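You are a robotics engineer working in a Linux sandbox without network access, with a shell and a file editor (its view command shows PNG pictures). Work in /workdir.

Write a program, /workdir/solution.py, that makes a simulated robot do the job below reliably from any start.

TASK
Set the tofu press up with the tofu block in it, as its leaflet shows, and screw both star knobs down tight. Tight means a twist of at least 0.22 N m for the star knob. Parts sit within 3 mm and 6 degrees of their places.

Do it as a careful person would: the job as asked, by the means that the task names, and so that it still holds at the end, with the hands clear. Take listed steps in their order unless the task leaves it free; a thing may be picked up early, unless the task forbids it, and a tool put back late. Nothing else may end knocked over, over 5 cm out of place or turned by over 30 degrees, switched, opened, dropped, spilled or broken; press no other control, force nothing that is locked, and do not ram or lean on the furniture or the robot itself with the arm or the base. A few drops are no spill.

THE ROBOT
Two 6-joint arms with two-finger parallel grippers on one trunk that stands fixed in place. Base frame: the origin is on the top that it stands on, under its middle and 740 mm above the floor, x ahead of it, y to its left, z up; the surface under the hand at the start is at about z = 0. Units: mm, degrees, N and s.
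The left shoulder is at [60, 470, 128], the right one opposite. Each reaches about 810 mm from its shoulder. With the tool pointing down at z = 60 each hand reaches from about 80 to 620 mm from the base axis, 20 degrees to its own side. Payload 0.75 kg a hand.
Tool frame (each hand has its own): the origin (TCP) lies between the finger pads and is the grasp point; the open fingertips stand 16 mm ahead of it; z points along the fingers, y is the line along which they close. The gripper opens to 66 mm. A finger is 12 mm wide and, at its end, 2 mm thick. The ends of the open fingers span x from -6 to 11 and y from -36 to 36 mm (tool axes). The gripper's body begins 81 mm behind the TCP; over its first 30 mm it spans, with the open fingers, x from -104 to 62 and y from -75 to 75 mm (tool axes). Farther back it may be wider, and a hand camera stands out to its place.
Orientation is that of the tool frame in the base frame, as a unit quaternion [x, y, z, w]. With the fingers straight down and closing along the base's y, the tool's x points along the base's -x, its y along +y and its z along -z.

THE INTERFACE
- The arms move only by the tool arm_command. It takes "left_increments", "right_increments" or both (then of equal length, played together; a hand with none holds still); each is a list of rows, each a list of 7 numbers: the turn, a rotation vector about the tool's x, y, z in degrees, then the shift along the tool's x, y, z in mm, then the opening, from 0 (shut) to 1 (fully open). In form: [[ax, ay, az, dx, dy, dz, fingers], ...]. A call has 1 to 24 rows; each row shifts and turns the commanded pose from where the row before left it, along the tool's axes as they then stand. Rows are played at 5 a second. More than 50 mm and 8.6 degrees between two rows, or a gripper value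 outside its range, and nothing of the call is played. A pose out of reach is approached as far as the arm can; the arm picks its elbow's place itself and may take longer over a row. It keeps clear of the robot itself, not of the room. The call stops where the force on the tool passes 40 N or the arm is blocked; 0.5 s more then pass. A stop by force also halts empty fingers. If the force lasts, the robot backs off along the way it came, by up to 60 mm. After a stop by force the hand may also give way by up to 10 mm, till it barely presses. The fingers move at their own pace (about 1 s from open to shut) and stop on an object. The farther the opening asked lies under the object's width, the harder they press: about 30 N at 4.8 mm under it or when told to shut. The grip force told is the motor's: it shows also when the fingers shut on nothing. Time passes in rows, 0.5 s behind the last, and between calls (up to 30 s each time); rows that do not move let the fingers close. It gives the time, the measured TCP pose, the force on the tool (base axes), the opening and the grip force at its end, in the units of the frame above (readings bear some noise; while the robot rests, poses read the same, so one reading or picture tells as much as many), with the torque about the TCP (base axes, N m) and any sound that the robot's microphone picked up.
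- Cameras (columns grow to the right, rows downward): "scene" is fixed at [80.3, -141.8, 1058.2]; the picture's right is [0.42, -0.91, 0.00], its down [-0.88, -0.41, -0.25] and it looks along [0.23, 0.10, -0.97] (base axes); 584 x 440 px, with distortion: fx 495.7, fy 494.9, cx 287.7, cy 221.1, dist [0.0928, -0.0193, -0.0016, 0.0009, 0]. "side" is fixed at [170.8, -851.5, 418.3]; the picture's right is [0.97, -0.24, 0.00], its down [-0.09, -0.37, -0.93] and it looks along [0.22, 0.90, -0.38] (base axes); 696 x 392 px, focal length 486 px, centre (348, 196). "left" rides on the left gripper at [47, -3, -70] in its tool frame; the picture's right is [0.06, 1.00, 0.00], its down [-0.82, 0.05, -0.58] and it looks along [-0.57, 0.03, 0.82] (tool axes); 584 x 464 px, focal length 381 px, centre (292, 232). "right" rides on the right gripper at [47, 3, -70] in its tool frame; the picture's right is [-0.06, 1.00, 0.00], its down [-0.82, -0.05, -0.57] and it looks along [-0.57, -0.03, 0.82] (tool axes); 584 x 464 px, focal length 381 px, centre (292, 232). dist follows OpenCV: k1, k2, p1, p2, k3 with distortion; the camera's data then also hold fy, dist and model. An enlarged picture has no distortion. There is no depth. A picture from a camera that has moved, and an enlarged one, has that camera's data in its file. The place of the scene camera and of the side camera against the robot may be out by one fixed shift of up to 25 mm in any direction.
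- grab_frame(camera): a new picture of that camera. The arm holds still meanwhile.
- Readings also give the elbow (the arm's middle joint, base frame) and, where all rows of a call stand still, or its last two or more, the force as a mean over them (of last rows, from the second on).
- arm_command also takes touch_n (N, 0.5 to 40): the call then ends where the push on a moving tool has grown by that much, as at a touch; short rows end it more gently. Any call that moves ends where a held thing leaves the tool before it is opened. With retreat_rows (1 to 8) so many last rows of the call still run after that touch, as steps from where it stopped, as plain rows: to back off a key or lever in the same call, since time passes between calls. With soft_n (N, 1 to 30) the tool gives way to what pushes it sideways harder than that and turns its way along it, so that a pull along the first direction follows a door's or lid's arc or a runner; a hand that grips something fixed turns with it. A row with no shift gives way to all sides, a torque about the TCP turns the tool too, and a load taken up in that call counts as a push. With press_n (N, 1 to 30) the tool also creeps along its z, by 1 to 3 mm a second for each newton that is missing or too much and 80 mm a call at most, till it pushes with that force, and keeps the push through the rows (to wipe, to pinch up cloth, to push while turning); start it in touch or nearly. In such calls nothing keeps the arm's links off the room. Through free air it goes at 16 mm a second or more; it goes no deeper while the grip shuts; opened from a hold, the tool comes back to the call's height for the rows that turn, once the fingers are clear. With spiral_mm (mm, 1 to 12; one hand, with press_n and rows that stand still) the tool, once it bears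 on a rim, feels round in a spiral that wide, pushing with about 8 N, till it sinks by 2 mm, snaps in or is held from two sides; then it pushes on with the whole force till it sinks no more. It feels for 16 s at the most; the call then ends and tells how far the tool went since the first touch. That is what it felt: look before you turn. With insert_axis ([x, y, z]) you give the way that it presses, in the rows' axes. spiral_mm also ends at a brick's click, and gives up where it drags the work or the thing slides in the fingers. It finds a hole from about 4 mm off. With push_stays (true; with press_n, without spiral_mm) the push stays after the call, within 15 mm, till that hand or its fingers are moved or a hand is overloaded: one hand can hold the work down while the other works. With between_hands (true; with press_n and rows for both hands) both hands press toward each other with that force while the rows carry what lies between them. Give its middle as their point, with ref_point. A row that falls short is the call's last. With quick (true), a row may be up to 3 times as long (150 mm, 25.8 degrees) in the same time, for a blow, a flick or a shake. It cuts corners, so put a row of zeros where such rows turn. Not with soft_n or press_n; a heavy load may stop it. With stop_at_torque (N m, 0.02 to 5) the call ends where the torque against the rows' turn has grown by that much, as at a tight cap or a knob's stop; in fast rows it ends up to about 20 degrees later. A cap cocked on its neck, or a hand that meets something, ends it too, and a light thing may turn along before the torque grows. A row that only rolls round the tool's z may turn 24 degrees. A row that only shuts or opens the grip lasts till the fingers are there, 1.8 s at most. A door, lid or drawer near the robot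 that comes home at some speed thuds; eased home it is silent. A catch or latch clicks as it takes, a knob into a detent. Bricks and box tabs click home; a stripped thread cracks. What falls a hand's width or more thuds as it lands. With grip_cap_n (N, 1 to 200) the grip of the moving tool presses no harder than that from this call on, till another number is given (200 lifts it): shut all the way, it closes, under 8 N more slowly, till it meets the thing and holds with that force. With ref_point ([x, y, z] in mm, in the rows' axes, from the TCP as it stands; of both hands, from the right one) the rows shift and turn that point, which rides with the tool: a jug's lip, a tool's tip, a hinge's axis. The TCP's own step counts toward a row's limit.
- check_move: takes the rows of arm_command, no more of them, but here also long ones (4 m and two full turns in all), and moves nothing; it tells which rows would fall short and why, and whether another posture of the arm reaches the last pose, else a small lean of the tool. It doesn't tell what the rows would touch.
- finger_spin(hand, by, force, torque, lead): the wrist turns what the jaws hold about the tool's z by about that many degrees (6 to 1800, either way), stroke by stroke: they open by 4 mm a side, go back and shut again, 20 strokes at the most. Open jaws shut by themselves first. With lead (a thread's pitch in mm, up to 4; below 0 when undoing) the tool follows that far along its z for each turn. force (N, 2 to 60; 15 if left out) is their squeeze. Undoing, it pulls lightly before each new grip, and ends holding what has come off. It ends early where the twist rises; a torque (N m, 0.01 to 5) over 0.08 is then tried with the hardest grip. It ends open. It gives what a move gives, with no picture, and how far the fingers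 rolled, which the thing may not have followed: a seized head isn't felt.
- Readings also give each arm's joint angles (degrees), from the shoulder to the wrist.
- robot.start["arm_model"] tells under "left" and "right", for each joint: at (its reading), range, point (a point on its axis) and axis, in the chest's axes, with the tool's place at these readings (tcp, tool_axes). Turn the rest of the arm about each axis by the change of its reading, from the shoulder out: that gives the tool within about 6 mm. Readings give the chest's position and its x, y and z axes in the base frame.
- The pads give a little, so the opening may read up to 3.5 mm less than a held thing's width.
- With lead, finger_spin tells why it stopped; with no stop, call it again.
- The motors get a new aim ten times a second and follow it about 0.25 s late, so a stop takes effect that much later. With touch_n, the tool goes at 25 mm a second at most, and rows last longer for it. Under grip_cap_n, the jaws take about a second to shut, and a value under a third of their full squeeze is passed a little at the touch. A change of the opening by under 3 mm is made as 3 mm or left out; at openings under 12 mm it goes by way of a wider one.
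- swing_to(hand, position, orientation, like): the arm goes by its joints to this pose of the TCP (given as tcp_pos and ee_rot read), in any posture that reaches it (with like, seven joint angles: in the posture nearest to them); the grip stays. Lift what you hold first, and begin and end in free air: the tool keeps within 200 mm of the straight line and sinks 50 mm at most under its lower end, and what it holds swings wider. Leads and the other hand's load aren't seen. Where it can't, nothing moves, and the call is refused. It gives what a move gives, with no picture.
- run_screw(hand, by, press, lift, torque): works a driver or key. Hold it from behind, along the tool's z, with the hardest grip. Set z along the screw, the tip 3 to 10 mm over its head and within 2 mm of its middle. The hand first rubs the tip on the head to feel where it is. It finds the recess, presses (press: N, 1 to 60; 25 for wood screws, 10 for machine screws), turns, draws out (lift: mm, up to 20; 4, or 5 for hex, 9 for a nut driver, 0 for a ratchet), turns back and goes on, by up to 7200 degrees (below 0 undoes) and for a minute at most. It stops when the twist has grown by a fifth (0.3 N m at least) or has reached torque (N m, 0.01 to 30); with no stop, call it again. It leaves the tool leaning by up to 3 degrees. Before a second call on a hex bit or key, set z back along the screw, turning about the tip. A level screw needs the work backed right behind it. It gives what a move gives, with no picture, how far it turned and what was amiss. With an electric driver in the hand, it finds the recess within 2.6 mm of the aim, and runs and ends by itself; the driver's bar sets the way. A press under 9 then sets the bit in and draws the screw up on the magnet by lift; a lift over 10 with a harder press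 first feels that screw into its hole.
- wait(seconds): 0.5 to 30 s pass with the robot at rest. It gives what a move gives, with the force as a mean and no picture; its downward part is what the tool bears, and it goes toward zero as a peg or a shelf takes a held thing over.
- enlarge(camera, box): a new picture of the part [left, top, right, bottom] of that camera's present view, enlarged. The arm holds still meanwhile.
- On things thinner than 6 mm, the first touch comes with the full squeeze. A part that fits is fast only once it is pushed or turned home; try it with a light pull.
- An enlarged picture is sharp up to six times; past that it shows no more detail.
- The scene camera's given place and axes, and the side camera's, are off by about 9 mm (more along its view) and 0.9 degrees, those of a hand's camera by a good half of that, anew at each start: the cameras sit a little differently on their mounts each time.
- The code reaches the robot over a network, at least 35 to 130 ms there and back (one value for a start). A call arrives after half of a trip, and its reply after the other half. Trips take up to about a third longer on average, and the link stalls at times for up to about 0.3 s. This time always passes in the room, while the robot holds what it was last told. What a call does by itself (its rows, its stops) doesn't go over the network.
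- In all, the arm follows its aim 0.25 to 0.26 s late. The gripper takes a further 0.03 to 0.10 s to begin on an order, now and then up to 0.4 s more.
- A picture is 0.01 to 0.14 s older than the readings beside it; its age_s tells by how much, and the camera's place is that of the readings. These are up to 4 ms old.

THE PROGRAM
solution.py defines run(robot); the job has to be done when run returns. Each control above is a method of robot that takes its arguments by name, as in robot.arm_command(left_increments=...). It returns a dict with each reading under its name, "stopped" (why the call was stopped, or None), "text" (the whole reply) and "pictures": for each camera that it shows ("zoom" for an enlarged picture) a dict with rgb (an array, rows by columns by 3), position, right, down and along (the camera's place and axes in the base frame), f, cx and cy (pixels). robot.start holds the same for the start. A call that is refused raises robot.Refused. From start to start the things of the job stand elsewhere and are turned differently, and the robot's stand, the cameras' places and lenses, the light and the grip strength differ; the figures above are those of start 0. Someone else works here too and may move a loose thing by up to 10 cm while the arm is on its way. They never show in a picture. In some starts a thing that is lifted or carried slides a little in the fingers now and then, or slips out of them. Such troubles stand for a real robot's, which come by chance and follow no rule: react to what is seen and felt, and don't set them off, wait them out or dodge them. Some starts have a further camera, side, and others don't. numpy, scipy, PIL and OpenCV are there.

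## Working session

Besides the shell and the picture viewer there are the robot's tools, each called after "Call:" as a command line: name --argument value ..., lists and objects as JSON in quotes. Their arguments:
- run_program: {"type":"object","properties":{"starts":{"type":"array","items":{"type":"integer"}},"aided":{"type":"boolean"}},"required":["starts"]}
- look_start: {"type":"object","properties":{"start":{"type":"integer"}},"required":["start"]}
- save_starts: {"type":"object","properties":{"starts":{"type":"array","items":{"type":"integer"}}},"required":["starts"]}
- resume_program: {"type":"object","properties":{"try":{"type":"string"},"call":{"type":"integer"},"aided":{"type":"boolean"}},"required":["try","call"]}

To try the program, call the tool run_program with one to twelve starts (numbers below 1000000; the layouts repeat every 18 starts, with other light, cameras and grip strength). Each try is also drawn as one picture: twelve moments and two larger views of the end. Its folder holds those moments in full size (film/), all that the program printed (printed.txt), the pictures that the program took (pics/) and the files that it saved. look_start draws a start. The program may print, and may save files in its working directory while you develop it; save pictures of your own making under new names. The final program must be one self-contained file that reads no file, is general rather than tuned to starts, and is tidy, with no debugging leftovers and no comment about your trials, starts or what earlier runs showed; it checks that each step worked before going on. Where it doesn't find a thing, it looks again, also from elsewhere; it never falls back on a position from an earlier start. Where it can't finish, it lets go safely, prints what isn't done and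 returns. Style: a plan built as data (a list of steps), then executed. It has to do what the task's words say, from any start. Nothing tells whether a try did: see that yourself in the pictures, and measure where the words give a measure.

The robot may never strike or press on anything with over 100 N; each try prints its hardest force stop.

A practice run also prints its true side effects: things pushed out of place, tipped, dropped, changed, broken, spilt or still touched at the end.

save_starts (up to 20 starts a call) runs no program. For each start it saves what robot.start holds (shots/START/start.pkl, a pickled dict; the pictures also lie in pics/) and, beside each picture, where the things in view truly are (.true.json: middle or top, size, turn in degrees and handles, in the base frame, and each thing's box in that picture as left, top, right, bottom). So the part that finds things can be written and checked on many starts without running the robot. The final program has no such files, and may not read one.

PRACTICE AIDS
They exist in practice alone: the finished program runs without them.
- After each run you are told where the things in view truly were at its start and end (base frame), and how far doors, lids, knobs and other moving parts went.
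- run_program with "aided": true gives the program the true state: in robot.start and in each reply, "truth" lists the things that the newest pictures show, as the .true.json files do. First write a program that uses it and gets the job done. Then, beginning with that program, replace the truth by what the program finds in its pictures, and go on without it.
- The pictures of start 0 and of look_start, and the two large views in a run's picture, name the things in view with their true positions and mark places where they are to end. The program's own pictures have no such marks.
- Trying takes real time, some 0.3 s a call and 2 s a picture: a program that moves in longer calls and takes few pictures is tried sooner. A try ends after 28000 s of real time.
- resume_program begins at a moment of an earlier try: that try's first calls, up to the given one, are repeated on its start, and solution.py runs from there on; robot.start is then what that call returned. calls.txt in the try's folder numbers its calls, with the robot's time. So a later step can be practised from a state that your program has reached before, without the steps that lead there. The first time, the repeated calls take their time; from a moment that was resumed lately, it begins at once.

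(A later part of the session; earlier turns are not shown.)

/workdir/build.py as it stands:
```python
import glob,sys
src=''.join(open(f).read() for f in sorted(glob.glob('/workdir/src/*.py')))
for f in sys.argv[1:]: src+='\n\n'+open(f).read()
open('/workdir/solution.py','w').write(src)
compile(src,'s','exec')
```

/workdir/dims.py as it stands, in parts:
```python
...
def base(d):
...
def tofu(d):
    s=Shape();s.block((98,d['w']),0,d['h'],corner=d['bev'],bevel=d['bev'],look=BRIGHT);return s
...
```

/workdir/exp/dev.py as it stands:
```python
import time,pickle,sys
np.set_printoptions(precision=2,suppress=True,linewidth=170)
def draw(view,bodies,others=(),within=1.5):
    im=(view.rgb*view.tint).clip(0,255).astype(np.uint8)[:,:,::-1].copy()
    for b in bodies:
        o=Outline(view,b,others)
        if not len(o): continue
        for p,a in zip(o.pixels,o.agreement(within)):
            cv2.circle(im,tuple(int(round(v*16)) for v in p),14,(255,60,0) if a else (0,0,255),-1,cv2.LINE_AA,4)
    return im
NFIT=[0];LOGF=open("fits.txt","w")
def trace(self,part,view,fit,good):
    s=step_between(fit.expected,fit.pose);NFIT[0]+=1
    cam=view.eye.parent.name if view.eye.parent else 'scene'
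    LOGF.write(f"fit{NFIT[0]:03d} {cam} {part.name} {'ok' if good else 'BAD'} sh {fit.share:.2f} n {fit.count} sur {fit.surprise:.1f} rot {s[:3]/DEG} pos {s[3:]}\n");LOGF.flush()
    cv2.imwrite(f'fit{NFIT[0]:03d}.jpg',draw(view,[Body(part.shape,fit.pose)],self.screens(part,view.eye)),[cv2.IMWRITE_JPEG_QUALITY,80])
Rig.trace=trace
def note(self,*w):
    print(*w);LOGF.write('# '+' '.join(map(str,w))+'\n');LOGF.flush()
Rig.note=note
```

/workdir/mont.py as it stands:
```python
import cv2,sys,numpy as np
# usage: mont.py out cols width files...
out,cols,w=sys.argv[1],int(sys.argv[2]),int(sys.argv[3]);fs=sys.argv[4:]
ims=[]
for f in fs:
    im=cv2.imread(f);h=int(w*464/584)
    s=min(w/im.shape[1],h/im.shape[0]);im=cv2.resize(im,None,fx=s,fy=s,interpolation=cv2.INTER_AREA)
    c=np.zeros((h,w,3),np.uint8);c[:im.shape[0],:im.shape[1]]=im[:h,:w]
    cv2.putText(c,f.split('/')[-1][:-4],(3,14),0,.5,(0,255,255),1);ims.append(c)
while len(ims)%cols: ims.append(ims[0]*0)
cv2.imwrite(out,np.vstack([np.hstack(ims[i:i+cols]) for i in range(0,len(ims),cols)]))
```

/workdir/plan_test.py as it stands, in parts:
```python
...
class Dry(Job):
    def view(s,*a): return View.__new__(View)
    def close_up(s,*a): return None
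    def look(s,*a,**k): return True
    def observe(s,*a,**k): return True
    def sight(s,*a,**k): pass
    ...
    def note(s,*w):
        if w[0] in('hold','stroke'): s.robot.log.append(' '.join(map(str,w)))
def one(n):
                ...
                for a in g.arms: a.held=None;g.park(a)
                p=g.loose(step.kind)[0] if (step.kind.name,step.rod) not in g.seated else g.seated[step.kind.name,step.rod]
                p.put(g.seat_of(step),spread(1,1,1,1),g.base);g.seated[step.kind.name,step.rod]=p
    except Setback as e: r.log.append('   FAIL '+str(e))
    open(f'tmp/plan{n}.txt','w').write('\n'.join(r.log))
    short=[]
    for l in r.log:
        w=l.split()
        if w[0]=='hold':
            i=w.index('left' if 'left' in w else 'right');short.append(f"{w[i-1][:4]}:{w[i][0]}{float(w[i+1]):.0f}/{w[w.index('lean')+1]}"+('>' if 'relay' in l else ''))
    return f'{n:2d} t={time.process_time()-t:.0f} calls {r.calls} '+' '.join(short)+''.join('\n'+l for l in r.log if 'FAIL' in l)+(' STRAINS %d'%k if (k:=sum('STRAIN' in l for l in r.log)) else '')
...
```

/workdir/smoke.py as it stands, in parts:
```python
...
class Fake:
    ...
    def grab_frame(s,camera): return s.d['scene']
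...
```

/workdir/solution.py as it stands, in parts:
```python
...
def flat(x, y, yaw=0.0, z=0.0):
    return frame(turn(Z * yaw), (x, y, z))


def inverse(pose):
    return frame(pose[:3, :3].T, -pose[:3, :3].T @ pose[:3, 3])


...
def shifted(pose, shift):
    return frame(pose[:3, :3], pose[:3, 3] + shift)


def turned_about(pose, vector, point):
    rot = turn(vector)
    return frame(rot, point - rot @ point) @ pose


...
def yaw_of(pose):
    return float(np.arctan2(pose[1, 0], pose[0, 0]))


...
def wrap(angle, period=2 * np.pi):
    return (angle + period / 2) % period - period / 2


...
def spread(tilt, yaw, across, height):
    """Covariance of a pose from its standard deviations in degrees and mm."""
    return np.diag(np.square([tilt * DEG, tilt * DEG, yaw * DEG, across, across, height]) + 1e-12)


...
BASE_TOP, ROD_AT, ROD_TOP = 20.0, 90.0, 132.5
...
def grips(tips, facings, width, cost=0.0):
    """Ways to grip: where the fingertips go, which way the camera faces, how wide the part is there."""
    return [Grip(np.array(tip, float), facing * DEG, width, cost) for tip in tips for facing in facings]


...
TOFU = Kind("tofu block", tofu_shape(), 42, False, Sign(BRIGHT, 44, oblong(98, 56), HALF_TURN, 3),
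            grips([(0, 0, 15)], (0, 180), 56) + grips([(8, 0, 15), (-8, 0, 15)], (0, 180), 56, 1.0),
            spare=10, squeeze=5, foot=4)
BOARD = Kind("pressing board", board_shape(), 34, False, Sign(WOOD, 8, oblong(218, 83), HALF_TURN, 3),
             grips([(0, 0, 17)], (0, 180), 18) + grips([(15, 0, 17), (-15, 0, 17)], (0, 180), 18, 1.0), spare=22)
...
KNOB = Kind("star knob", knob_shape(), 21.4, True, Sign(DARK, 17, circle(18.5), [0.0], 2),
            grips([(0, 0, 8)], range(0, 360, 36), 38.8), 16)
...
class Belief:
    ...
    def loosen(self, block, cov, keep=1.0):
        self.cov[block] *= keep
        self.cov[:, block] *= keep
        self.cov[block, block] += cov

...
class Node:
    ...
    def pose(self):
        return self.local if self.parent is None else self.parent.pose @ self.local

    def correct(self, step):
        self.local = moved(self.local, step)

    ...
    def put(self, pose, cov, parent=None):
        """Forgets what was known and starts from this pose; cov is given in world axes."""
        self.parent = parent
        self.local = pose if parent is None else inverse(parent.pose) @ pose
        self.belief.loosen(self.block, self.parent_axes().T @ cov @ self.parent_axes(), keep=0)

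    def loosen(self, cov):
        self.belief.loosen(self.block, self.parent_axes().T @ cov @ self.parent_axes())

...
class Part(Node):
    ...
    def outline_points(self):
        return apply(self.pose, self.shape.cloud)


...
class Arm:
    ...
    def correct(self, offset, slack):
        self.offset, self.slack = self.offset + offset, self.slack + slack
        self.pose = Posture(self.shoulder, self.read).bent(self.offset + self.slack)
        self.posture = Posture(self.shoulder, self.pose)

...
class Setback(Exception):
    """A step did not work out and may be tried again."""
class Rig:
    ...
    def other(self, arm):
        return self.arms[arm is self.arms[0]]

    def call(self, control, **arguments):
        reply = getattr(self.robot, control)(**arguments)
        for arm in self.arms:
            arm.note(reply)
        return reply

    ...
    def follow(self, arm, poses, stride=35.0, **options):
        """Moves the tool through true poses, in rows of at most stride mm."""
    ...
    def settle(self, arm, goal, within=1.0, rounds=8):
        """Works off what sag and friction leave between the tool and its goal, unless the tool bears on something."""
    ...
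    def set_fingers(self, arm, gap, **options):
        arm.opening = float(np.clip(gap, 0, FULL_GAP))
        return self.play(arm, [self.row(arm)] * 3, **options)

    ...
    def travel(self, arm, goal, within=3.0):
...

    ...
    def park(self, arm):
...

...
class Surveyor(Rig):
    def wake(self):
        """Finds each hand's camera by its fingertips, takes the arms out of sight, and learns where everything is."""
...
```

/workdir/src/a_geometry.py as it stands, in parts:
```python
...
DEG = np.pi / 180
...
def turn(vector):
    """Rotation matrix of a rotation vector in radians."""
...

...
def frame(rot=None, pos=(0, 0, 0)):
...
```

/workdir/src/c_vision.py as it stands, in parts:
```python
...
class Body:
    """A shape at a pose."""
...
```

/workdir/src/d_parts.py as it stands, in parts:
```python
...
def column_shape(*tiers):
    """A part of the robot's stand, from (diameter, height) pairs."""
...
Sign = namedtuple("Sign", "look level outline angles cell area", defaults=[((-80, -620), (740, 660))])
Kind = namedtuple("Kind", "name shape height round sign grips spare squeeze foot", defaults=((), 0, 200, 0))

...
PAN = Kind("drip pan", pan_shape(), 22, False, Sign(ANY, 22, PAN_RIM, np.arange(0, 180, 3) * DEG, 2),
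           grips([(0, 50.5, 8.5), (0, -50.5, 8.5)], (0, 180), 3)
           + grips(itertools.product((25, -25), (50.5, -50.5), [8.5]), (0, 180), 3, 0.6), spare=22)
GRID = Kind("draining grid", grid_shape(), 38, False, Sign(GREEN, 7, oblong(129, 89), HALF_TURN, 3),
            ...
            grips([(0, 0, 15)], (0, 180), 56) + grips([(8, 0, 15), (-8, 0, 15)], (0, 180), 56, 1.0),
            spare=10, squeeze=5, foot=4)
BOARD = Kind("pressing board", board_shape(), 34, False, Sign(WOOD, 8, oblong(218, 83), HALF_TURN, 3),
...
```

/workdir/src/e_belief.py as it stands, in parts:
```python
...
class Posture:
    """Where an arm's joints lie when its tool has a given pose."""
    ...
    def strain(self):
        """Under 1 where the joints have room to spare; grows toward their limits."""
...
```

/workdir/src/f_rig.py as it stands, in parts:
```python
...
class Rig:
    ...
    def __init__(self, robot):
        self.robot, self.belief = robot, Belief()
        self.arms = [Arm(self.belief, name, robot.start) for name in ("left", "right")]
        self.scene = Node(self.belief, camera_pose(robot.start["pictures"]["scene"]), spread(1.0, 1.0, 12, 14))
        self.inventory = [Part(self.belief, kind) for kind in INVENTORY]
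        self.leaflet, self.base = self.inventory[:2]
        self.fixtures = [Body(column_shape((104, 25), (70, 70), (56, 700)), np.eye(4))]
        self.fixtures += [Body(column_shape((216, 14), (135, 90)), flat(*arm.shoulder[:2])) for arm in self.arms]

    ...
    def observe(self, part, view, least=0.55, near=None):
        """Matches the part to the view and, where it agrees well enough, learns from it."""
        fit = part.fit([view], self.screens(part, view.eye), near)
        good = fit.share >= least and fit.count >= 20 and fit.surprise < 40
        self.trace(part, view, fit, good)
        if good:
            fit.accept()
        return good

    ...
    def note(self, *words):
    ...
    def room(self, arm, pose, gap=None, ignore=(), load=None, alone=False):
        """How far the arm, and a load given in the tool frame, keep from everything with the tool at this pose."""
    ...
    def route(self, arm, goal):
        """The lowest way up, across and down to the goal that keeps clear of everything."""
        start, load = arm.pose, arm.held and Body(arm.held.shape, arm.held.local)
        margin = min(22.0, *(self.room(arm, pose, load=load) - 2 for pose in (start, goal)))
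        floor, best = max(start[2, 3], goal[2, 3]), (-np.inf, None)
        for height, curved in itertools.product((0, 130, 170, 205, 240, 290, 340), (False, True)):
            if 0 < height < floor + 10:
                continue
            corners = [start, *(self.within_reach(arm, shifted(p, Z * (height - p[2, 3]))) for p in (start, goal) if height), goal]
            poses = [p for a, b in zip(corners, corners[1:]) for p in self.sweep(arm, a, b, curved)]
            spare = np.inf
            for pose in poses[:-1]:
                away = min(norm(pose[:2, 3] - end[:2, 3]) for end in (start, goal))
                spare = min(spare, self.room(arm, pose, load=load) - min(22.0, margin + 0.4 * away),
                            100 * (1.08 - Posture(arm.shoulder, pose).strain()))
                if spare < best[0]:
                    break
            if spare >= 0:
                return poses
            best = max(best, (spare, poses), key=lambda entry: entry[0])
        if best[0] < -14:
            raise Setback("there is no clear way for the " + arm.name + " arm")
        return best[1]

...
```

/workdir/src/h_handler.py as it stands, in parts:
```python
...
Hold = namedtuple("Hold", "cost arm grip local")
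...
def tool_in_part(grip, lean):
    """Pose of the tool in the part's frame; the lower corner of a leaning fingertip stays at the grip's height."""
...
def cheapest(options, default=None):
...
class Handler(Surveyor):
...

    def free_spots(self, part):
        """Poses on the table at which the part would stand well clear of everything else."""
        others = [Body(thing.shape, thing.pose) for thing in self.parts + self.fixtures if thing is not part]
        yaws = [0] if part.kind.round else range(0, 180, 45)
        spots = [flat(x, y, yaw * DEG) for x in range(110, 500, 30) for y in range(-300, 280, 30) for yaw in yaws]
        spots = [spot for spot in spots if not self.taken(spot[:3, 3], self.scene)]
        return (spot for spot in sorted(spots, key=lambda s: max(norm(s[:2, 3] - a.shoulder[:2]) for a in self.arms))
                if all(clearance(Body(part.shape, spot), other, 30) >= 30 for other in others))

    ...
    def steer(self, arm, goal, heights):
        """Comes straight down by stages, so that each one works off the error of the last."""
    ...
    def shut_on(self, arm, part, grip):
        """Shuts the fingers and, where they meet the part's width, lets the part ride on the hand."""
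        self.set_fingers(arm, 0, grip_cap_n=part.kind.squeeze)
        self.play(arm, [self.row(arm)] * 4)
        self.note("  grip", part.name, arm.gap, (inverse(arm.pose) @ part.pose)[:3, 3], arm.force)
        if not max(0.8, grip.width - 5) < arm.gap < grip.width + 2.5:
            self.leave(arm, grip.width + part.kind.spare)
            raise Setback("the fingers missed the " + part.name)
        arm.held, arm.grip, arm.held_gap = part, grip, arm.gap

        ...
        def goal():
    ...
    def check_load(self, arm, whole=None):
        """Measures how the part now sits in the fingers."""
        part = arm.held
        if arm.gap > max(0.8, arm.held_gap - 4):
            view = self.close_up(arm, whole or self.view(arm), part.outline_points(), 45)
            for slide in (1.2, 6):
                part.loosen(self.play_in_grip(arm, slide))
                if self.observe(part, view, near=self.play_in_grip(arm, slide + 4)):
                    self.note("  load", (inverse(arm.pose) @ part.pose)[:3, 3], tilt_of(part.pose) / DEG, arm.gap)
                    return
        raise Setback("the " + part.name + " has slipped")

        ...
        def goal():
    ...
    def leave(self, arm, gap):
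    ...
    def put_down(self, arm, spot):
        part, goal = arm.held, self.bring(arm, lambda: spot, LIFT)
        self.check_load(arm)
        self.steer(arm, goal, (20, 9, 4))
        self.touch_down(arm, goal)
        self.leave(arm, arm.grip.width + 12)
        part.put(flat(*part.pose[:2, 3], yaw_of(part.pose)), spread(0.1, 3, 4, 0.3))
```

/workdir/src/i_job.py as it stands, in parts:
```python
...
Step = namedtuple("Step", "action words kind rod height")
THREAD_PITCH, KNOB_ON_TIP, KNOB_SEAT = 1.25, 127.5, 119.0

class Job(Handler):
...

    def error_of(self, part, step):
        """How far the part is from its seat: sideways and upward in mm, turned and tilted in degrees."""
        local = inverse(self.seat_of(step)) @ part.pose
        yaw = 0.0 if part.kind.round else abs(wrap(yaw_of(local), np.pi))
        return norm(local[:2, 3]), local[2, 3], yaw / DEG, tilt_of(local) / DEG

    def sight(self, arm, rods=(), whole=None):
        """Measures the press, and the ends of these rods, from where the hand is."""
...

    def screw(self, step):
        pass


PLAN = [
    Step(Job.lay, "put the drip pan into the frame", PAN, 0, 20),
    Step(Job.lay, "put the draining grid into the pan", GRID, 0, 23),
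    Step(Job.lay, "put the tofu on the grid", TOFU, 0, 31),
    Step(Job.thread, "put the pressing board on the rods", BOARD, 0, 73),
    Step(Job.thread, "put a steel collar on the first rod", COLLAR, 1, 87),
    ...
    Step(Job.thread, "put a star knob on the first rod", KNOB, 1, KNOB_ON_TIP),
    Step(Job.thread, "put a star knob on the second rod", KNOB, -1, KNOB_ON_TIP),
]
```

View /workdir/tmp/a.jpg

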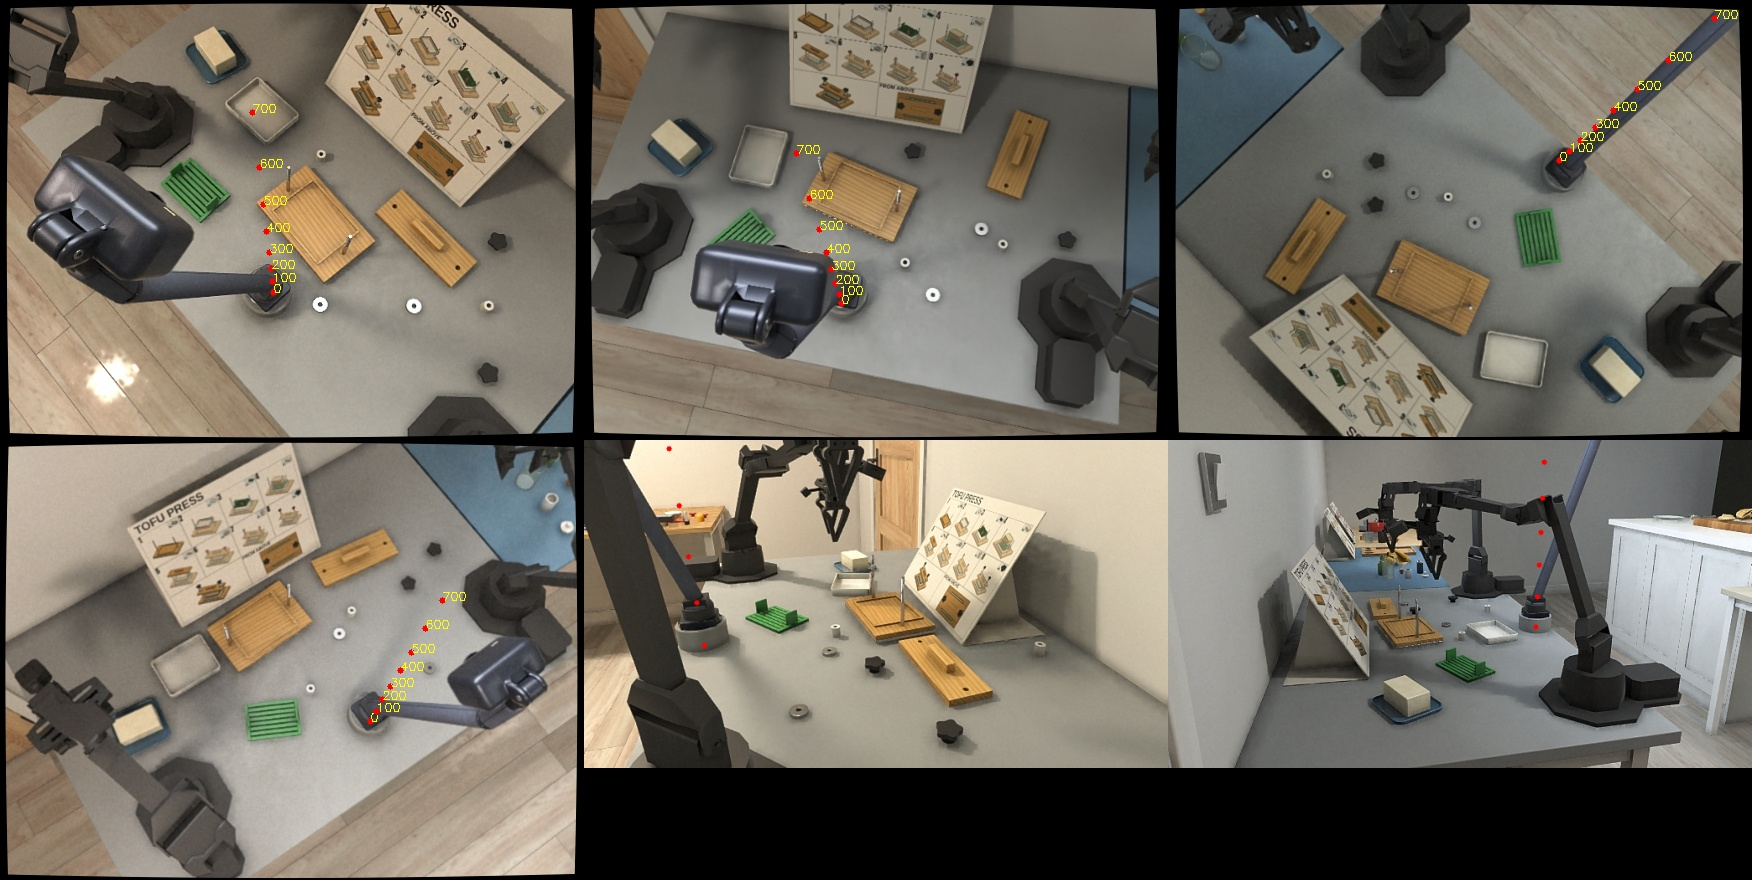

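```bash
cd /workdir && python3 - <<'E'
p='src/f_rig.py';s=open(p).read()
s=s.replace('''self.fixtures = [Body(column_shape((104, 25), (70, 70), (56, 700)), np.eye(4))]''','''self.fixtures = [Body(column_shape((108, 50), (84, 110)), np.eye(4)),
                         Body(column_shape((56, 700)), frame(turn(-Y * 17 * DEG), Z * 100))]''')
s=s.replace('''        if best[0] < -14:
''','''        if best[0] < -14:
            self.note("NOWAY", best[0], start[:3, 3], goal[:3, 3], [(round(self.room(arm, p, load=load)), round(Posture(arm.shoulder, p).strain(), 2)) for p in best[1]])
''')
open(p,'w').write(s)
p='src/g_survey.py';s=open(p).read()
open(p,'w').write(s)
E
sed -i "s/in('hold','stroke')/in('hold','stroke','NOWAY')/" plan_test.py
export OMP_NUM_THREADS=1 OPENBLAS_NUM_THREADS=1; time python3 plan_test.py 2 3 4 5 7 16 17 2>&1 | tail -60; grep -h -B1 NOWAY tmp/plan{2,3,4,5,7,16,17}.txt | sed 's/np.float64//g'
```

```text
 2 t=28 calls 356 pan:l3/12 grid:l1/0> grid:r7/18 bloc:l3/12 boar:r4/18 coll:r1/6 coll:l1/0 slee:r2/6 slee:r0/0> slee:l1/0 knob:r1/6 knob:r1/0> knob:l0/0
 3 t=17 calls 306 pan:l2/0 grid:l3/-12 bloc:l1/0 boar:r1/6 coll:l2/12 coll:r2/12 slee:r1/6> slee:l1/0 slee:r1/0 knob:r3/24 knob:r0/0
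 4 t=15 calls 305 pan:l2/6 grid:l4/-12 bloc:l2/6 boar:r4/24 coll:l1/0 coll:r1/6 slee:r0/0> slee:l1/0 slee:r3/-12 knob:l1/12 knob:r1/6
 5 t=7 calls 280 pan:l3/12 grid:r4/-12 bloc:l4/12 boar:r2/18 coll:l1/6 coll:r1/0 slee:l3/24 slee:r1/6 knob:r3/24 knob:r0/6
 7 t=12 calls 308 pan:l2/0 grid:l4/-12 bloc:l1/0 boar:r1/6 coll:r1/0 coll:l2/0 slee:r1/0 slee:l1/0 knob:r0/0 knob:r1/-6> knob:l0/0
16 t=11 calls 254 pan:l2/0 grid:l4/-12 bloc:l1/0 coll:l2/-6 coll:r2/12 slee:l2/6 slee:r3/12 knob:l2/18 knob:r2/12
   FAIL put the pressing board on the rods: no hand can take the pressing board to its place
17 t=19 calls 336 pan:l2/0 grid:l3/-12 bloc:l1/0 boar:r2/12 coll:l1/6 coll:r1/6> coll:l1/0 slee:r1/0 slee:l1/0 knob:r0/0 knob:r0/0> knob:l1/6
real	1m3.532s
user	1m49.457s
sys	0m0.070s
```

```bash
cd /workdir && python3 - <<'E'
p='src/h_handler.py';s=open(p).read()
s=s.replace("part.put(flat(*part.pose[:2, 3], yaw_of(part.pose)), spread(0.1, 3, 4, 0.3))","part.put(flat(*part.pose[:2, 3], yaw_of(part.pose), spot[2, 3]), spread(0.3, 3, 4, 0.5))")
open(p,'w').write(s)
p='src/i_job.py';s=open(p).read()
s=s.replace('''    def error_of(''','''    def free_spots(self, part):
        """The board may also change hands lying crosswise on the tofu."""
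        on_tofu = part.kind is BOARD and (TOFU.name, 0) in self.seated
        return itertools.chain([self.base.pose @ flat(0, 0, np.pi / 2, BOARD_SEAT)] * on_tofu, super().free_spots(part))

    def error_of(''')
s=s.replace("THREAD_PITCH, KNOB_ON_TIP, KNOB_SEAT = 1.25, 127.5, 119.0","BOARD_SEAT, KNOB_SEAT, KNOB_ON_TIP = 73.0, 119.0, 127.5\nTHREAD_PITCH, NOTCH = 1.25, 36 * DEG")
s=s.replace("BOARD, 0, 73)","BOARD, 0, BOARD_SEAT)")
s=s.replace('''    def screw(self, step):
        pass
''','''    # ---- screwing

    def best_stroke(self, knob):
        """The easiest long clockwise turn of the knob, as (hold at its start, angle)."""
        options = []
        for arm, lean in itertools.product(self.arms, range(0, 31, 6)):
            holds = [Hold(0, arm, grip, tool_in_part(grip, lean * DEG)) for grip in KNOB.grips[::-1]]
            postures = [Posture(arm.shoulder, knob.pose @ hold.local) for hold in holds]
            free = [posture.strain() < 0.97 and self.room(arm, posture.tool, 54, [knob], alone=True) > 8 for posture in postures]
            for first, count in itertools.product(range(10), range(1, 7)):
                way = np.arange(first, first + count + 1) % 10
                if all(free[k] for k in way) and np.all(np.diff([postures[k].roll for k in way]) > 0):
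                    strain = max(postures[k].strain() for k in way)
                    options.append((lean / 12 + 6 / count + strain ** 4, holds[first], count * NOTCH))
        if not options:
            raise Setback("no hand can turn the star knob")
        return cheapest(options)[1:]

    def wind(self, arm, axis, angle, lead=0.0, **options):
        """Turns the tool clockwise about the upright line through a point, sinking by lead for each turn."""
        count = int(abs(angle) / (7.5 * DEG)) + 1
        poses = [shifted(turned_about(arm.pose, -Z * a, axis), -Z * lead * a / (2 * np.pi))
                 for a in np.linspace(0, angle, count + 1)[1:]]
        return self.follow(arm, poses, **options)

    def screw(self, step):
        knob = self.seated[KNOB.name, step.rod]
        hold, angle = self.best_stroke(knob)
        self.note("stroke", hold.arm.name, angle / DEG, "lean", -np.arcsin(hold.local[2, 0]) / DEG)
        arm, facing = hold.arm, yaw_of(inverse(self.base.pose) @ knob.pose)

        def goal():
            return frame(self.base.pose[:3, :3] @ turn(Z * facing), knob.pose[:3, 3]) @ hold.local

        self.park(self.other(arm))
        self.travel(arm, shifted(goal(), Z * 35))
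        self.sight(arm)
        self.set_fingers(arm, 56)
        self.steer(arm, goal, (20, 10, 3))
        for _ in range(int(12 * 2 * np.pi / angle)):
            whole = self.view(arm)
            self.observe(self.base, whole, least=0.45)
            if not self.observe(knob, self.close_up(arm, whole, knob.outline_points(), 30)):
                raise Setback("the star knob is not on its rod")
            self.settle(arm, goal(), within=1.0, rounds=5)
            self.shut_on(arm, knob, hold.grip)
            before, start = arm.pose, arm.twist
            reply = self.wind(arm, knob.pose[:3, 3], angle, THREAD_PITCH, stop_at_torque=0.3)
            turned = wrap(yaw_of(before) - yaw_of(arm.pose) - angle / 2) + angle / 2
            self.note("  turned", round(turned / DEG), "twist", round(start, 2), round(arm.twist, 2), "F", arm.force, "knob", knob.local[:3, 3], "base", self.base.pose[:2, 3], round(yaw_of(self.base.pose) / DEG, 1), reply["stopped"])
            local = flat(step.rod * ROD_AT, 0, yaw_of(knob.local) - turned, knob.local[2, 3] - THREAD_PITCH * turned / (2 * np.pi))
            knob.put(self.base.pose @ local, spread(0.7, 5, 0.3, 0.7), self.base)
            self.base.loosen(spread(0, 0.7, 1.5, 0))
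            arm.held = None
            self.set_fingers(arm, 56)
            if reply["stopped"]:
                break
            self.wind(arm, knob.pose[:3, 3], -turned)
        self.leave(arm, 56)
''')
s=s.replace('''    Step(Job.thread, "put a star knob on the second rod", KNOB, -1, KNOB_ON_TIP),
''','''    Step(Job.screw, "screw the first knob down", KNOB, 1, KNOB_SEAT),
    Step(Job.thread, "put a star knob on the second rod", KNOB, -1, KNOB_ON_TIP),
    Step(Job.screw, "screw the second knob down", KNOB, -1, KNOB_SEAT),
''')
open(p,'w').write(s)
E
cat > exp/run.py <<'E'
import traceback,base64,zlib,os
NAMES={'base':'press base','leaflet':'tofu press leaflet'}
RESUME=None
class Counted:
    def __init__(s,robot,n=0): s.robot=robot;s.n=n;s.start=robot.start;s.Refused=robot.Refused;s.last=None
    def __getattr__(s,k):
        f=getattr(s.robot,k)
        def g(**a):
            s.n+=1;r=f(**a)
            if 'truth' in r: s.last=r
            return r
        return g
def snapshot(g):
    nodes=[g.scene]+g.inventory+[n for a in g.arms for n in(a.camera,a.fingers)]
    start={k:v for k,v in g.robot.start.items() if k not in('pictures','truth')}
    start['pictures']={c:{k:v for k,v in p.items() if k!='rgb'} for c,p in g.robot.start['pictures'].items()}
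    return dict(n=g.robot.n,start=start,cov=g.belief.cov,locals=[n.local for n in nodes],child=[p.parent is g.base for p in g.inventory],found=[p.found for p in g.inventory],
        arms=[(a.offset,a.slack,a.read,a.gap,a.opening) for a in g.arms],seated={k:g.inventory.index(p) for k,p in g.seated.items()})
def restore(robot,d):
    r=Counted(robot,d['n']);r.start=d['start'];g=Job(r)
    nodes=[g.scene]+g.inventory+[n for a in g.arms for n in(a.camera,a.fingers)]
    for n,l in zip(nodes,d['locals']): n.local=l
    for p,c,f in zip(g.inventory,d['child'],d['found']): p.parent=g.base if c else None;p.found=f
    for a,v in zip(g.arms,d['arms']): a.offset,a.slack,a.read,a.gap,a.opening=v;a.correct(0,0)
    g.belief.cov=d['cov'];g.seated={k:g.inventory[i] for k,i in d['seated'].items()}
    g.call('wait',seconds=0.5)
    return g
def run(robot):
    first=0
    if RESUME: first,d=pickle.loads(zlib.decompress(base64.b64decode(RESUME)));g=restore(robot,d)
    else: g=Job(Counted(robot))
    try:
        if not RESUME: g.wake()
        g.note('PARTS',[(p.name.split()[-1],p.pose[:2,3].round().tolist()) for p in g.parts])
        for i,step in list(enumerate(PLAN))[first:]:
            pickle.dump((i,snapshot(g)),open(f'state{i}.pkl','wb'))
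            g.note('==',i,step.words,'call',g.robot.n,'cpu',round(time.process_time()));step.action(g,step)
    except Exception: traceback.print_exc(file=sys.stdout,limit=-3)
    try:
        for a in g.arms: g.park(a)
    except Exception: pass
    robot.grab_frame(camera='scene');print(' '*2500)
E
cat > mk.py <<'E'
"""mk.py [run_dir step] [extra files]: builds the dev program, resuming from a saved state if given."""
import sys,subprocess,base64,zlib,pickle
a=sys.argv[1:];extra=[x for x in a if x.endswith('.py')];a=[x for x in a if x not in extra]
subprocess.run(['python3','build.py','exp/dev.py','exp/run.py']+extra,check=True)
if a:
    raw=open(f'runs/{a[0]}/state{a[1]}.pkl','rb').read()
    s=open('solution.py').read().replace('RESUME=None','RESUME=%r'%base64.b64encode(zlib.compress(raw)).decode());open('solution.py','w').write(s)
    print('resume try',a[0],'call',pickle.loads(raw)[1]['n'])
E
sed -i "s/if w\[0\]=='hold':/if w[0]=='stroke': short.append(f'[{w[1][0]}{float(w[2]):.0f}\/{float(w[4]):.0f}]')\n        if w[0]=='hold':/" plan_test.py
sed -i "s/def observe(s,\*a,\*\*k): return True/def observe(s,*a,**k): return True\n    def wind(s,arm,axis,angle,lead=0,**k):\n        r=super().wind(arm,axis,angle,lead,**k);return dict(r,stopped='torque' if lead else None)/" plan_test.py
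export OMP_NUM_THREADS=1 OPENBLAS_NUM_THREADS=1; time python3 plan_test.py 16 12 13 6 2>&1 | tail -60; python3 mk.py
```

```text
16 t=12 calls 343 pan:l2/0 grid:l4/-12 bloc:l1/0 boar:r2/18> boar:l0/0 coll:l2/-6 coll:r2/12 slee:l2/6 slee:r3/12 knob:l2/18 [l216/-0] knob:r2/12 [l216/-0]
12 t=14 calls 297 pan:l2/0 grid:l5/6 bloc:l4/-12 boar:r2/6 coll:r1/0 coll:r3/18 slee:r1/0 slee:r4/24 knob:r0/0 [r216/-0] knob:r2/18 [r72/18]
13 t=9 calls 305 pan:l2/0 grid:l3/-12 bloc:l1/0 boar:r2/12 coll:r3/18 coll:r1/6 slee:r3/18 slee:r2/6 knob:r2/18 [l144/6] knob:r0/6 [r216/-0] STRAINS 4
 6 t=8 calls 301 pan:l2/0 grid:l4/-12 bloc:l2/6 boar:r1/0 coll:r1/6 coll:r1/0 slee:r1/6 slee:r1/0 knob:r0/0 [r216/-0] knob:r1/-6 [r216/-0]
real	0m23.694s
user	0m43.001s
sys	0m0.134s
```

Call:
run_program --starts '[11,6]' --aided true

```text
start 11: the program ran to its end; ended at 169 s after 152 calls; force stops 0; side effects: none; picture: runs/014_start11/film.png
truly, at the start (base frame, mm): press base middle [254.0, 87.0, 66.0], turned 98.0 degrees; drip pan middle [440.0, 309.0, 11.0], turned 91.0 degrees; draining grid middle [237.0, 286.0, 19.0], turned 180.0 degrees; tofu block middle [320.0, 487.0, 25.0], turned -102.0 degrees; pressing board middle [435.0, -205.0, 17.0], turned -94.0 degrees; steel collar middle [121.0, -14.0, 4.0], turned -79.0 degrees; spacer sleeve middle [423.0, 170.0, 12.0], turned -65.0 degrees; steel collar middle [239.0, -76.0, 4.0], turned 72.0 degrees; spacer sleeve middle [255.0, -203.0, 12.0], turned 39.0 degrees; star knob middle [325.0, -291.0, 11.0], turned 112.0 degrees; star knob middle [425.0, 45.0, 11.0], turned 177.0 degrees; tofu press leaflet middle [624.0, 93.0, 133.0], turned -92.0 degrees; tofu dish middle [320.0, 487.0, 5.0], turned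 -102.0 degrees
truly, at the end (base frame, mm): press base middle [254.0, 87.0, 66.0], turned 98.0 degrees; drip pan middle [256.0, 87.0, 31.0], turned 98.0 degrees; draining grid middle [256.0, 87.0, 43.0], turned 98.0 degrees; tofu block middle [320.0, 487.0, 25.0], turned -102.0 degrees; pressing board middle [435.0, -205.0, 17.0], turned -94.0 degrees; steel collar middle [121.0, -14.0, 4.0], turned -79.0 degrees; spacer sleeve middle [423.0, 170.0, 12.0], turned -65.0 degrees; steel collar middle [239.0, -76.0, 4.0], turned 72.0 degrees; spacer sleeve middle [255.0, -203.0, 12.0], turned 39.0 degrees; star knob middle [325.0, -291.0, 11.0], turned 112.0 degrees; star knob middle [425.0, 45.0, 11.0], turned 177.0 degrees; tofu dish middle [320.0, 487.0, 5.0], turned -102.0 degrees; juice glass middle [397.0, -740.0, 43.0], turned -90.0 degrees; pepper shaker middle [237.0, -840.0, 31.0], turned -90.0 degrees

start 6: the program ran to its end; ended at 84 s after 78 calls; force stops 0; side effects: tp pan is still touched; picture: runs/014_start6/film.png
truly, at the start (base frame, mm): press base middle [297.0, -48.0, 66.0], turned -13.0 degrees; drip pan middle [397.0, 185.0, 11.0], turned -176.0 degrees; draining grid middle [200.0, 155.0, 19.0], turned -39.0 degrees; tofu block middle [339.0, 407.0, 25.0], turned -79.0 degrees; pressing board middle [427.0, -333.0, 17.0], turned -74.0 degrees; steel collar middle [530.0, -332.0, 4.0], turned -117.0 degrees; spacer sleeve middle [380.0, -169.0, 12.0], turned 85.0 degrees; steel collar middle [129.0, -114.0, 4.0], turned 4.0 degrees; spacer sleeve middle [188.0, -187.0, 12.0], turned -56.0 degrees; star knob middle [280.0, -272.0, 11.0], turned -69.0 degrees; star knob middle [217.0, -401.0, 11.0],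 turned -49.0 degrees; tofu press leaflet middle [620.0, 1.0, 133.0], turned -88.0 degrees
truly, at the end (base frame, mm): press base middle [297.0, -48.0, 66.0], turned -13.0 degrees; drip pan middle [253.0, 470.0, 282.0], turned -165.0 degrees; draining grid middle [200.0, 155.0, 19.0], turned -39.0 degrees; tofu block middle [339.0, 407.0, 25.0], turned -79.0 degrees; pressing board middle [427.0, -333.0, 17.0], turned -74.0 degrees; steel collar middle [530.0, -332.0, 4.0], turned -117.0 degrees; spacer sleeve middle [380.0, -169.0, 12.0], turned 85.0 degrees; steel collar middle [129.0, -114.0, 4.0], turned 4.0 degrees; spacer sleeve middle [188.0, -187.0, 12.0], turned -56.0 degrees; star knob middle [280.0, -272.0, 11.0], turned -69.0 degrees; star knob middle [217.0, -401.0, 11.0], turned -49.0 degrees; tofu dish middle [339.0, 407.0, 5.0], turned -79.0 degrees; salt pot middle [307.0, -840.0, 21.0], turned -90.0 degrees
```

```bash
cd /workdir && cat > lg <<'E'
#!/bin/bash
# lg RUN [lines]: tail of fits + traceback
tail -n ${2:-30} runs/$1/fits.txt | cut -c1-230 | sed 's/  */ /g'
sed 's/ *$//' runs/$1/printed.txt | grep -A12 Traceback | grep -v '^ *[~^]*$' | cut -c1-200
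E
chmod +x lg; grep -v candidate runs/014_start11/fits.txt | cut -c1-200| sed 's/  */ /g' | sed -n '3,200p' | grep -v "scene"; ./lg 014_start11 0; echo ------; ./lg 014_start6 16
```

```text
fit015 left base ok sh 0.97 n 403 sur 4.7 rot [ 0.36 -1.23 2.04] pos [15.51 26.08 -1.31]
fit016 left base ok sh 0.97 n 399 sur 0.6 rot [-0.06 -0.08 -0.01] pos [ 0.59 -0.27 -0.38]
fit017 left base ok sh 0.93 n 773 sur 4.6 rot [ 0.62 -0.29 0. ] pos [-3.5 4.72 0.38]
fit018 left base ok sh 0.83 n 680 sur 0.4 rot [0.15 0.1 0.02] pos [-0.49 0.38 -0.73]
fit019 left base ok sh 0.87 n 603 sur 1.8 rot [-0. -0.07 -0.16] pos [ 0.33 -0.69 2.52]
fit020 left base ok sh 0.97 n 552 sur 0.5 rot [0.12 0.06 0.09] pos [-0.46 1.05 0.02]
fit021 right base ok sh 0.85 n 421 sur 2.0 rot [ 0.32 1.92 -2.85] pos [-0.74 0.01 -4.56]
fit022 right base ok sh 0.85 n 421 sur 0.1 rot [-0.02 0.03 -0.02] pos [ 0.13 -0.07 0.05]
fit023 right base ok sh 0.86 n 705 sur 3.6 rot [-0.25 0.25 0.12] pos [-0.53 0.76 1.77]
fit024 right base ok sh 0.92 n 602 sur 4.8 rot [-0.24 0.06 -0.12] pos [-2.17 -0.4 0.82]
fit025 right base ok sh 0.84 n 705 sur 1.3 rot [ 0.02 -0.34 -0.06] pos [ 1.39 -0.6 1.55]
# PARTS [('leaflet', [528.0, 92.0]), ('base', [255.0, 85.0]), ('board', [436.0, -211.0]), ('pan', [440.0, 305.0]), ('grid', [238.0, 282.0]), ('block', [321.0, 483.0]), ('knob', [426.0, 41.0]), ('knob'
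# == 0 put the drip pan into the frame call 58 cpu 8
fit026 left drip pan ok sh 0.83 n 357 sur 1.2 rot [ 0.27 -0.05 0.06] pos [ 0.51 2.09 -0.42]
# hold drip pan left 2.17 [ 0. 50.5 8.5] 180.0 lean 0 
fit027 left drip pan ok sh 0.98 n 178 sur 0.1 rot [0.01 0.03 0.02] pos [-0.35 -0.22 0.09]
# grip drip pan 2.1 [-0.17 49.69 24.3 ] [-0.8 0.3 4.4]
fit028 left drip pan ok sh 1.00 n 40 sur 0.2 rot [0.05 0.36 0.05] pos [-0.37 0.01 0.02]
# load [-0.16 50.19 24.29] 1.9144371968423064 2.1
fit029 left drip pan ok sh 0.98 n 41 sur 3.1 rot [-0.1 -0.76 -0.01] pos [-0.06 0.05 -0.47]
# load [-0.09 50.15 24.77] 0.9671992488584051 2.1
fit030 left base ok sh 1.00 n 67 sur 0.6 rot [ 0.01 0.07 -0.04] pos [-0.82 -0.03 -0.07]
fit031 left drip pan ok sh 1.00 n 41 sur 0.7 rot [ 0.01 -0.32 -0.07] pos [-0.02 -0.02 -0.3 ]
# load [-0.1 50.19 25.07] 0.2245716121461859 2.1
fit032 left base ok sh 0.89 n 66 sur 0.9 rot [ 0.01 0.01 -0.01] pos [-0.25 0.02 0.06]
# down [ 0.15 -0.03 1.83] [-0.1 0.2 1.2]
# down [ 0.47 -0.32 0.73] [-0.2 0.1 1.8]
# down [ 0.95 0.02 -0.92] [-0.2 0. 5.4]
# down [ 0.87 -0.09 -1. ] [1. 1.2 8.3]
fit033 left base ok sh 0.74 n 463 sur 3.0 rot [-0.15 -0.09 -0.12] pos [ 1.63 -2.45 -1.01]
fit034 left drip pan ok sh 0.99 n 313 sur 0.6 rot [ 0.15 -0.27 0.21] pos [0.12 1.42 0.05]
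# CONFIRM drip pan True [ 1.49 -0.09 0.08 0.3 ]
# == 1 put the draining grid into the pan call 95 cpu 10
fit035 left draining grid ok sh 0.95 n 307 sur 0.5 rot [ 0.04 -0.07 0.17] pos [ 1.42 0.97 -0.12]
# hold draining grid left 2.91 [-56.6 0. 19. ] 0.0 lean -12 
fit036 left draining grid ok sh 0.88 n 380 sur 1.6 rot [ 0.02 -0.02 0.04] pos [0.32 0.9 0.81]
# grip draining grid 31.2 [-60.57 0.79 23.36] [ 0.3 -0.1 9.8]
fit037 left draining grid ok sh 0.87 n 134 sur 0.1 rot [ 0.18 0.26 -0.05] pos [-0.54 -0.03 -0.05]
# load [-60.09 -0.03 23.54] 1.3903834813078717 31.2
fit038 left draining grid ok sh 0.81 n 135 sur 0.1 rot [ 0.22 -0.07 0.1 ] pos [ 0.01 0.03 -0.51]
# load [-60.16 -0.02 24.02] 0.30249438506365356 31.2
fit039 left base ok sh 0.95 n 185 sur 1.5 rot [ 0.08 -0.09 0.12] pos [-0.22 0.26 0.62]
fit040 left draining grid ok sh 0.85 n 136 sur 0.1 rot [ 0.12 -0.1 0.06] pos [-0.02 0.03 -0.02]
# load [-60.16 -0.01 24.05] 0.16610772759786216 31.2
fit041 left base ok sh 0.93 n 192 sur 0.8 rot [ 0.01 -0.08 0.07] pos [ 0.21 -0.07 0.33]
# down [0.45 0.09 0.64] [ 0.3 -2.2 9.2]
fit042 left base ok sh 0.81 n 454 sur 0.6 rot [-0.07 -0.06 -0.05] pos [ 0.7 -0.64 -0.57]
fit043 left draining grid ok sh 0.91 n 288 sur 0.3 rot [-0.28 -0.3 0.03] pos [ 0.61 -0.12 -0.06]
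# CONFIRM draining grid True [1.64 0. 0.55 0.4 ]
# == 2 put the tofu on the grid call 132 cpu 12
fit044 left tofu block ok sh 0.84 n 160 sur 0.6 rot [ 0.01 -0. -0.02] pos [0.55 1.81 0.47]
# hold tofu block left 0.48 [ 0. 0. 15.] 0.0 lean 0 
fit045 left tofu block ok sh 0.98 n 140 sur 0.1 rot [-0.01 0. 0.06] pos [0.34 0.03 0.2 ]
# grip tofu block 46.5 [-0.02 -0.44 29.99] [ 1.1 -0.1 2.4]
Traceback (most recent call last):
  File "solution.py", line 1423, in fetch
    self.take(part, hold)
  File "solution.py", line 1385, in take
    self.shut_on(arm, part, hold.grip)
  File "solution.py", line 1367, in shut_on
    raise Setback("the fingers missed the " + part.name)
<run_path>.Setback: the fingers missed the tofu block
------
fit018 left base ok sh 0.93 n 569 sur 2.8 rot [ 0.17 -0.23 -0.06] pos [0.94 2.55 1.19]
fit019 left base ok sh 0.84 n 819 sur 4.0 rot [ 0.14 0.09 -0.41] pos [-1.31 1.48 1.36]
fit020 right base ok sh 0.85 n 462 sur 2.1 rot [-1.25 -0.59 -0.25] pos [18.33 -9. -2.96]
fit021 right base ok sh 0.86 n 654 sur 10.1 rot [-0.25 0.17 0.05] pos [-1. -1.32 -0.11]
fit022 right base ok sh 0.93 n 517 sur 3.2 rot [-0.16 0.74 -0.07] pos [-4.01 -3.91 -0.54]
fit023 right base ok sh 0.96 n 431 sur 1.5 rot [-0.18 -0.2 -0.04] pos [ 2.4 -0.68 0.37]
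fit024 right base ok sh 0.86 n 730 sur 1.7 rot [-0.09 -0.22 0.01] pos [0.46 1.24 0.72]
fit025 right base ok sh 0.85 n 724 sur 0.8 rot [-0.09 -0.02 0.15] pos [-0.61 0.01 -0.82]
# PARTS [('leaflet', [532.0, 8.0]), ('base', [296.0, -46.0]), ('board', [429.0, -331.0]), ('pan', [393.0, 189.0]), ('grid', [195.0, 156.0]), ('block', [332.0, 411.0]), ('knob', [282.0, -271.0]), ('knob', [220.0, -402.0]), ('collar
# == 0 put the drip pan into the frame call 58 cpu 8
fit026 left drip pan ok sh 0.77 n 363 sur 0.8 rot [ 0. -0.01 0.35] pos [-0.62 1.44 0.91]
# hold drip pan left 2.06 [ 0. 50.5 8.5] 0.0 lean 0 
fit027 left drip pan ok sh 0.86 n 128 sur 1.1 rot [-0.06 -0.08 0.13] pos [1.35 0.16 0.61]
# grip drip pan 2.2 [ 0.77 -51.41 24.86] [ 0.4 -0.6 5.6]
fit028 left drip pan BAD sh 1.00 n 18 sur 0.0 rot [ 0.07 -0.01 0.17] pos [ 0.02 -0.1 -0.01]
fit029 left drip pan BAD sh 1.00 n 18 sur 0.0 rot [ 0.04 -0.05 0.15] pos [ 0.11 -0.1 -0.1 ]
Traceback (most recent call last):
  File "solution.py", line 1423, in fetch
    self.take(part, hold)
  File "solution.py", line 1390, in take
    self.check_load(arm)
  File "solution.py", line 1402, in check_load
    raise Setback("the " + part.name + " has slipped")
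<run_path>.Setback: the drip pan has slipped
```

```bash
cd /workdir && python3 mont.py tmp/a.jpg 4 480 runs/014_start6/fit027.jpg runs/014_start6/fit028.jpg runs/014_start11/fit029.jpg runs/014_start11/fit030.jpg runs/014_start11/fit034.jpg runs/014_start11/fit040.jpg runs/014_start11/fit043.jpg runs/014_start11/fit045.jpg
```

```text
(no output)
```

View /workdir/tmp/a.jpg

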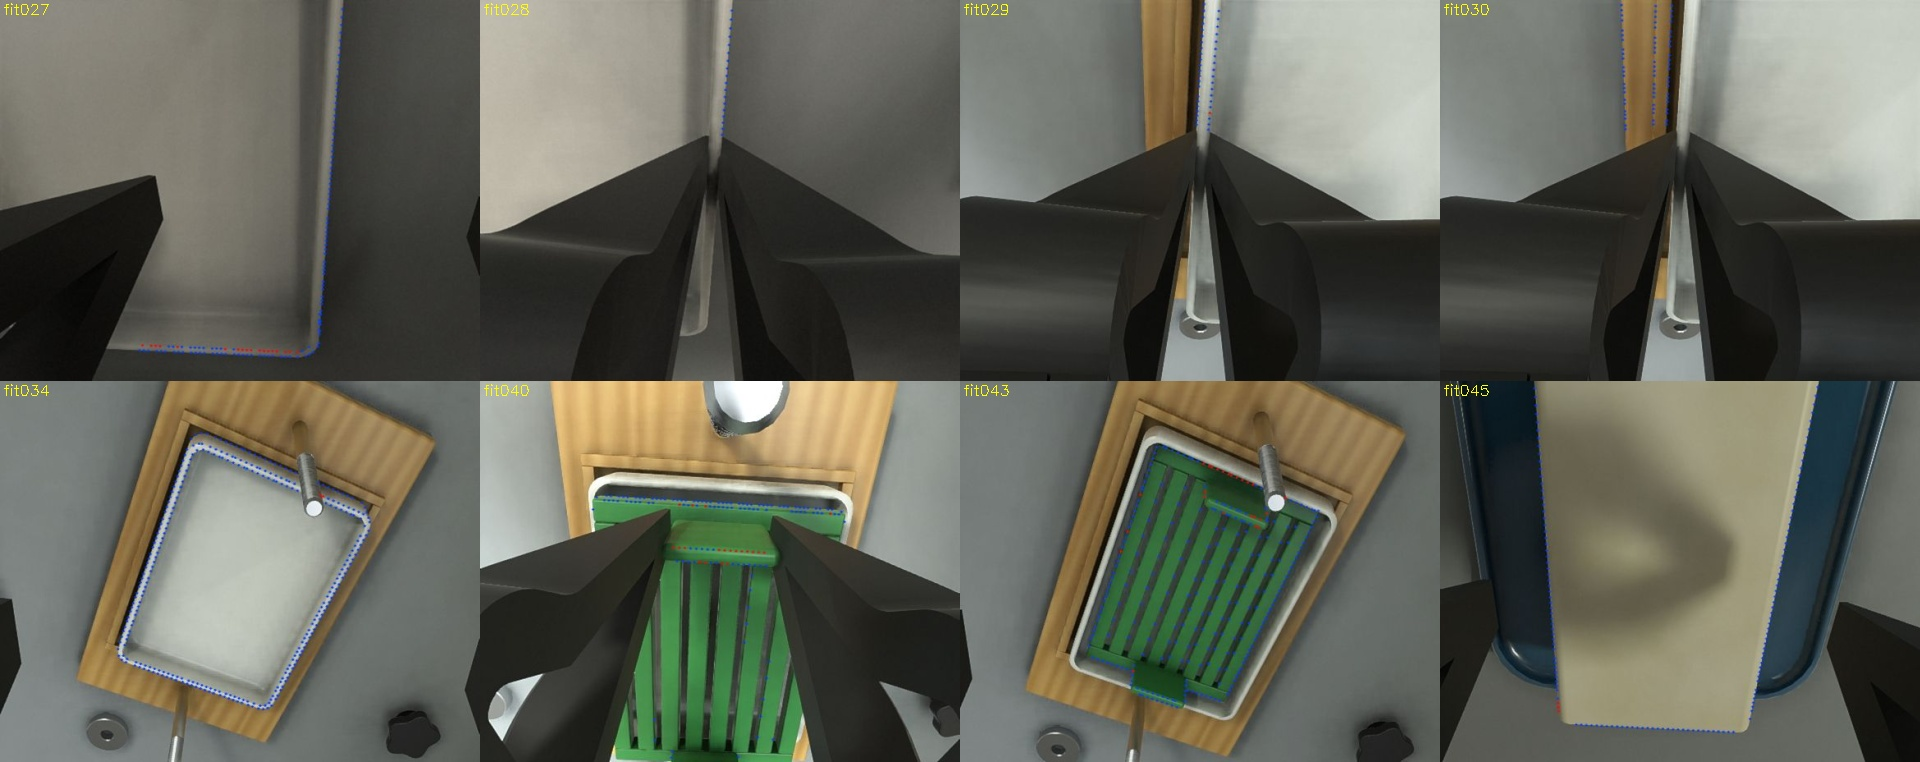

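```bash
cd /workdir && python3 - <<'E'
p='src/d_parts.py';s=open(p).read()
s=s.replace('''           grips([(0, 50.5, 8.5), (0, -50.5, 8.5)], (0, 180), 3)
           + grips(itertools.product((25, -25), (50.5, -50.5), [8.5]), (0, 180), 3, 0.6), spare=22)''',
'''           grips([(-38, 50.5, 8.5), (-38, -50.5, 8.5)], [0], 3) + grips([(38, 50.5, 8.5), (38, -50.5, 8.5)], [180], 3)
           + grips([(0, 50.5, 8.5), (0, -50.5, 8.5)], (0, 180), 3, 3.0), spare=22)''')
s=s.replace('spare squeeze foot", defaults=((), 0, 200, 0))','spare squeeze give foot", defaults=((), 0, 200, 5, 0))')
s=s.replace('spare=10, squeeze=5, foot=4','spare=10, squeeze=4.5, give=18, foot=4')
open(p,'w').write(s)
p='src/h_handler.py';s=open(p).read()
s=s.replace('max(0.8, grip.width - 5) < arm.gap','max(0.8, grip.width - part.kind.give) < arm.gap')
s=s.replace('max(0.8, arm.held_gap - 4)','max(0.8, arm.held_gap - part.kind.give + 1)')
open(p,'w').write(s)
p='src/f_rig.py';s=open(p).read()
s=s.replace('fit.count >= 20','fit.count >= 15')
open(p,'w').write(s)
E
python3 mk.py 014_start11 2
```

```text
resume try 014_start11 call 132
```

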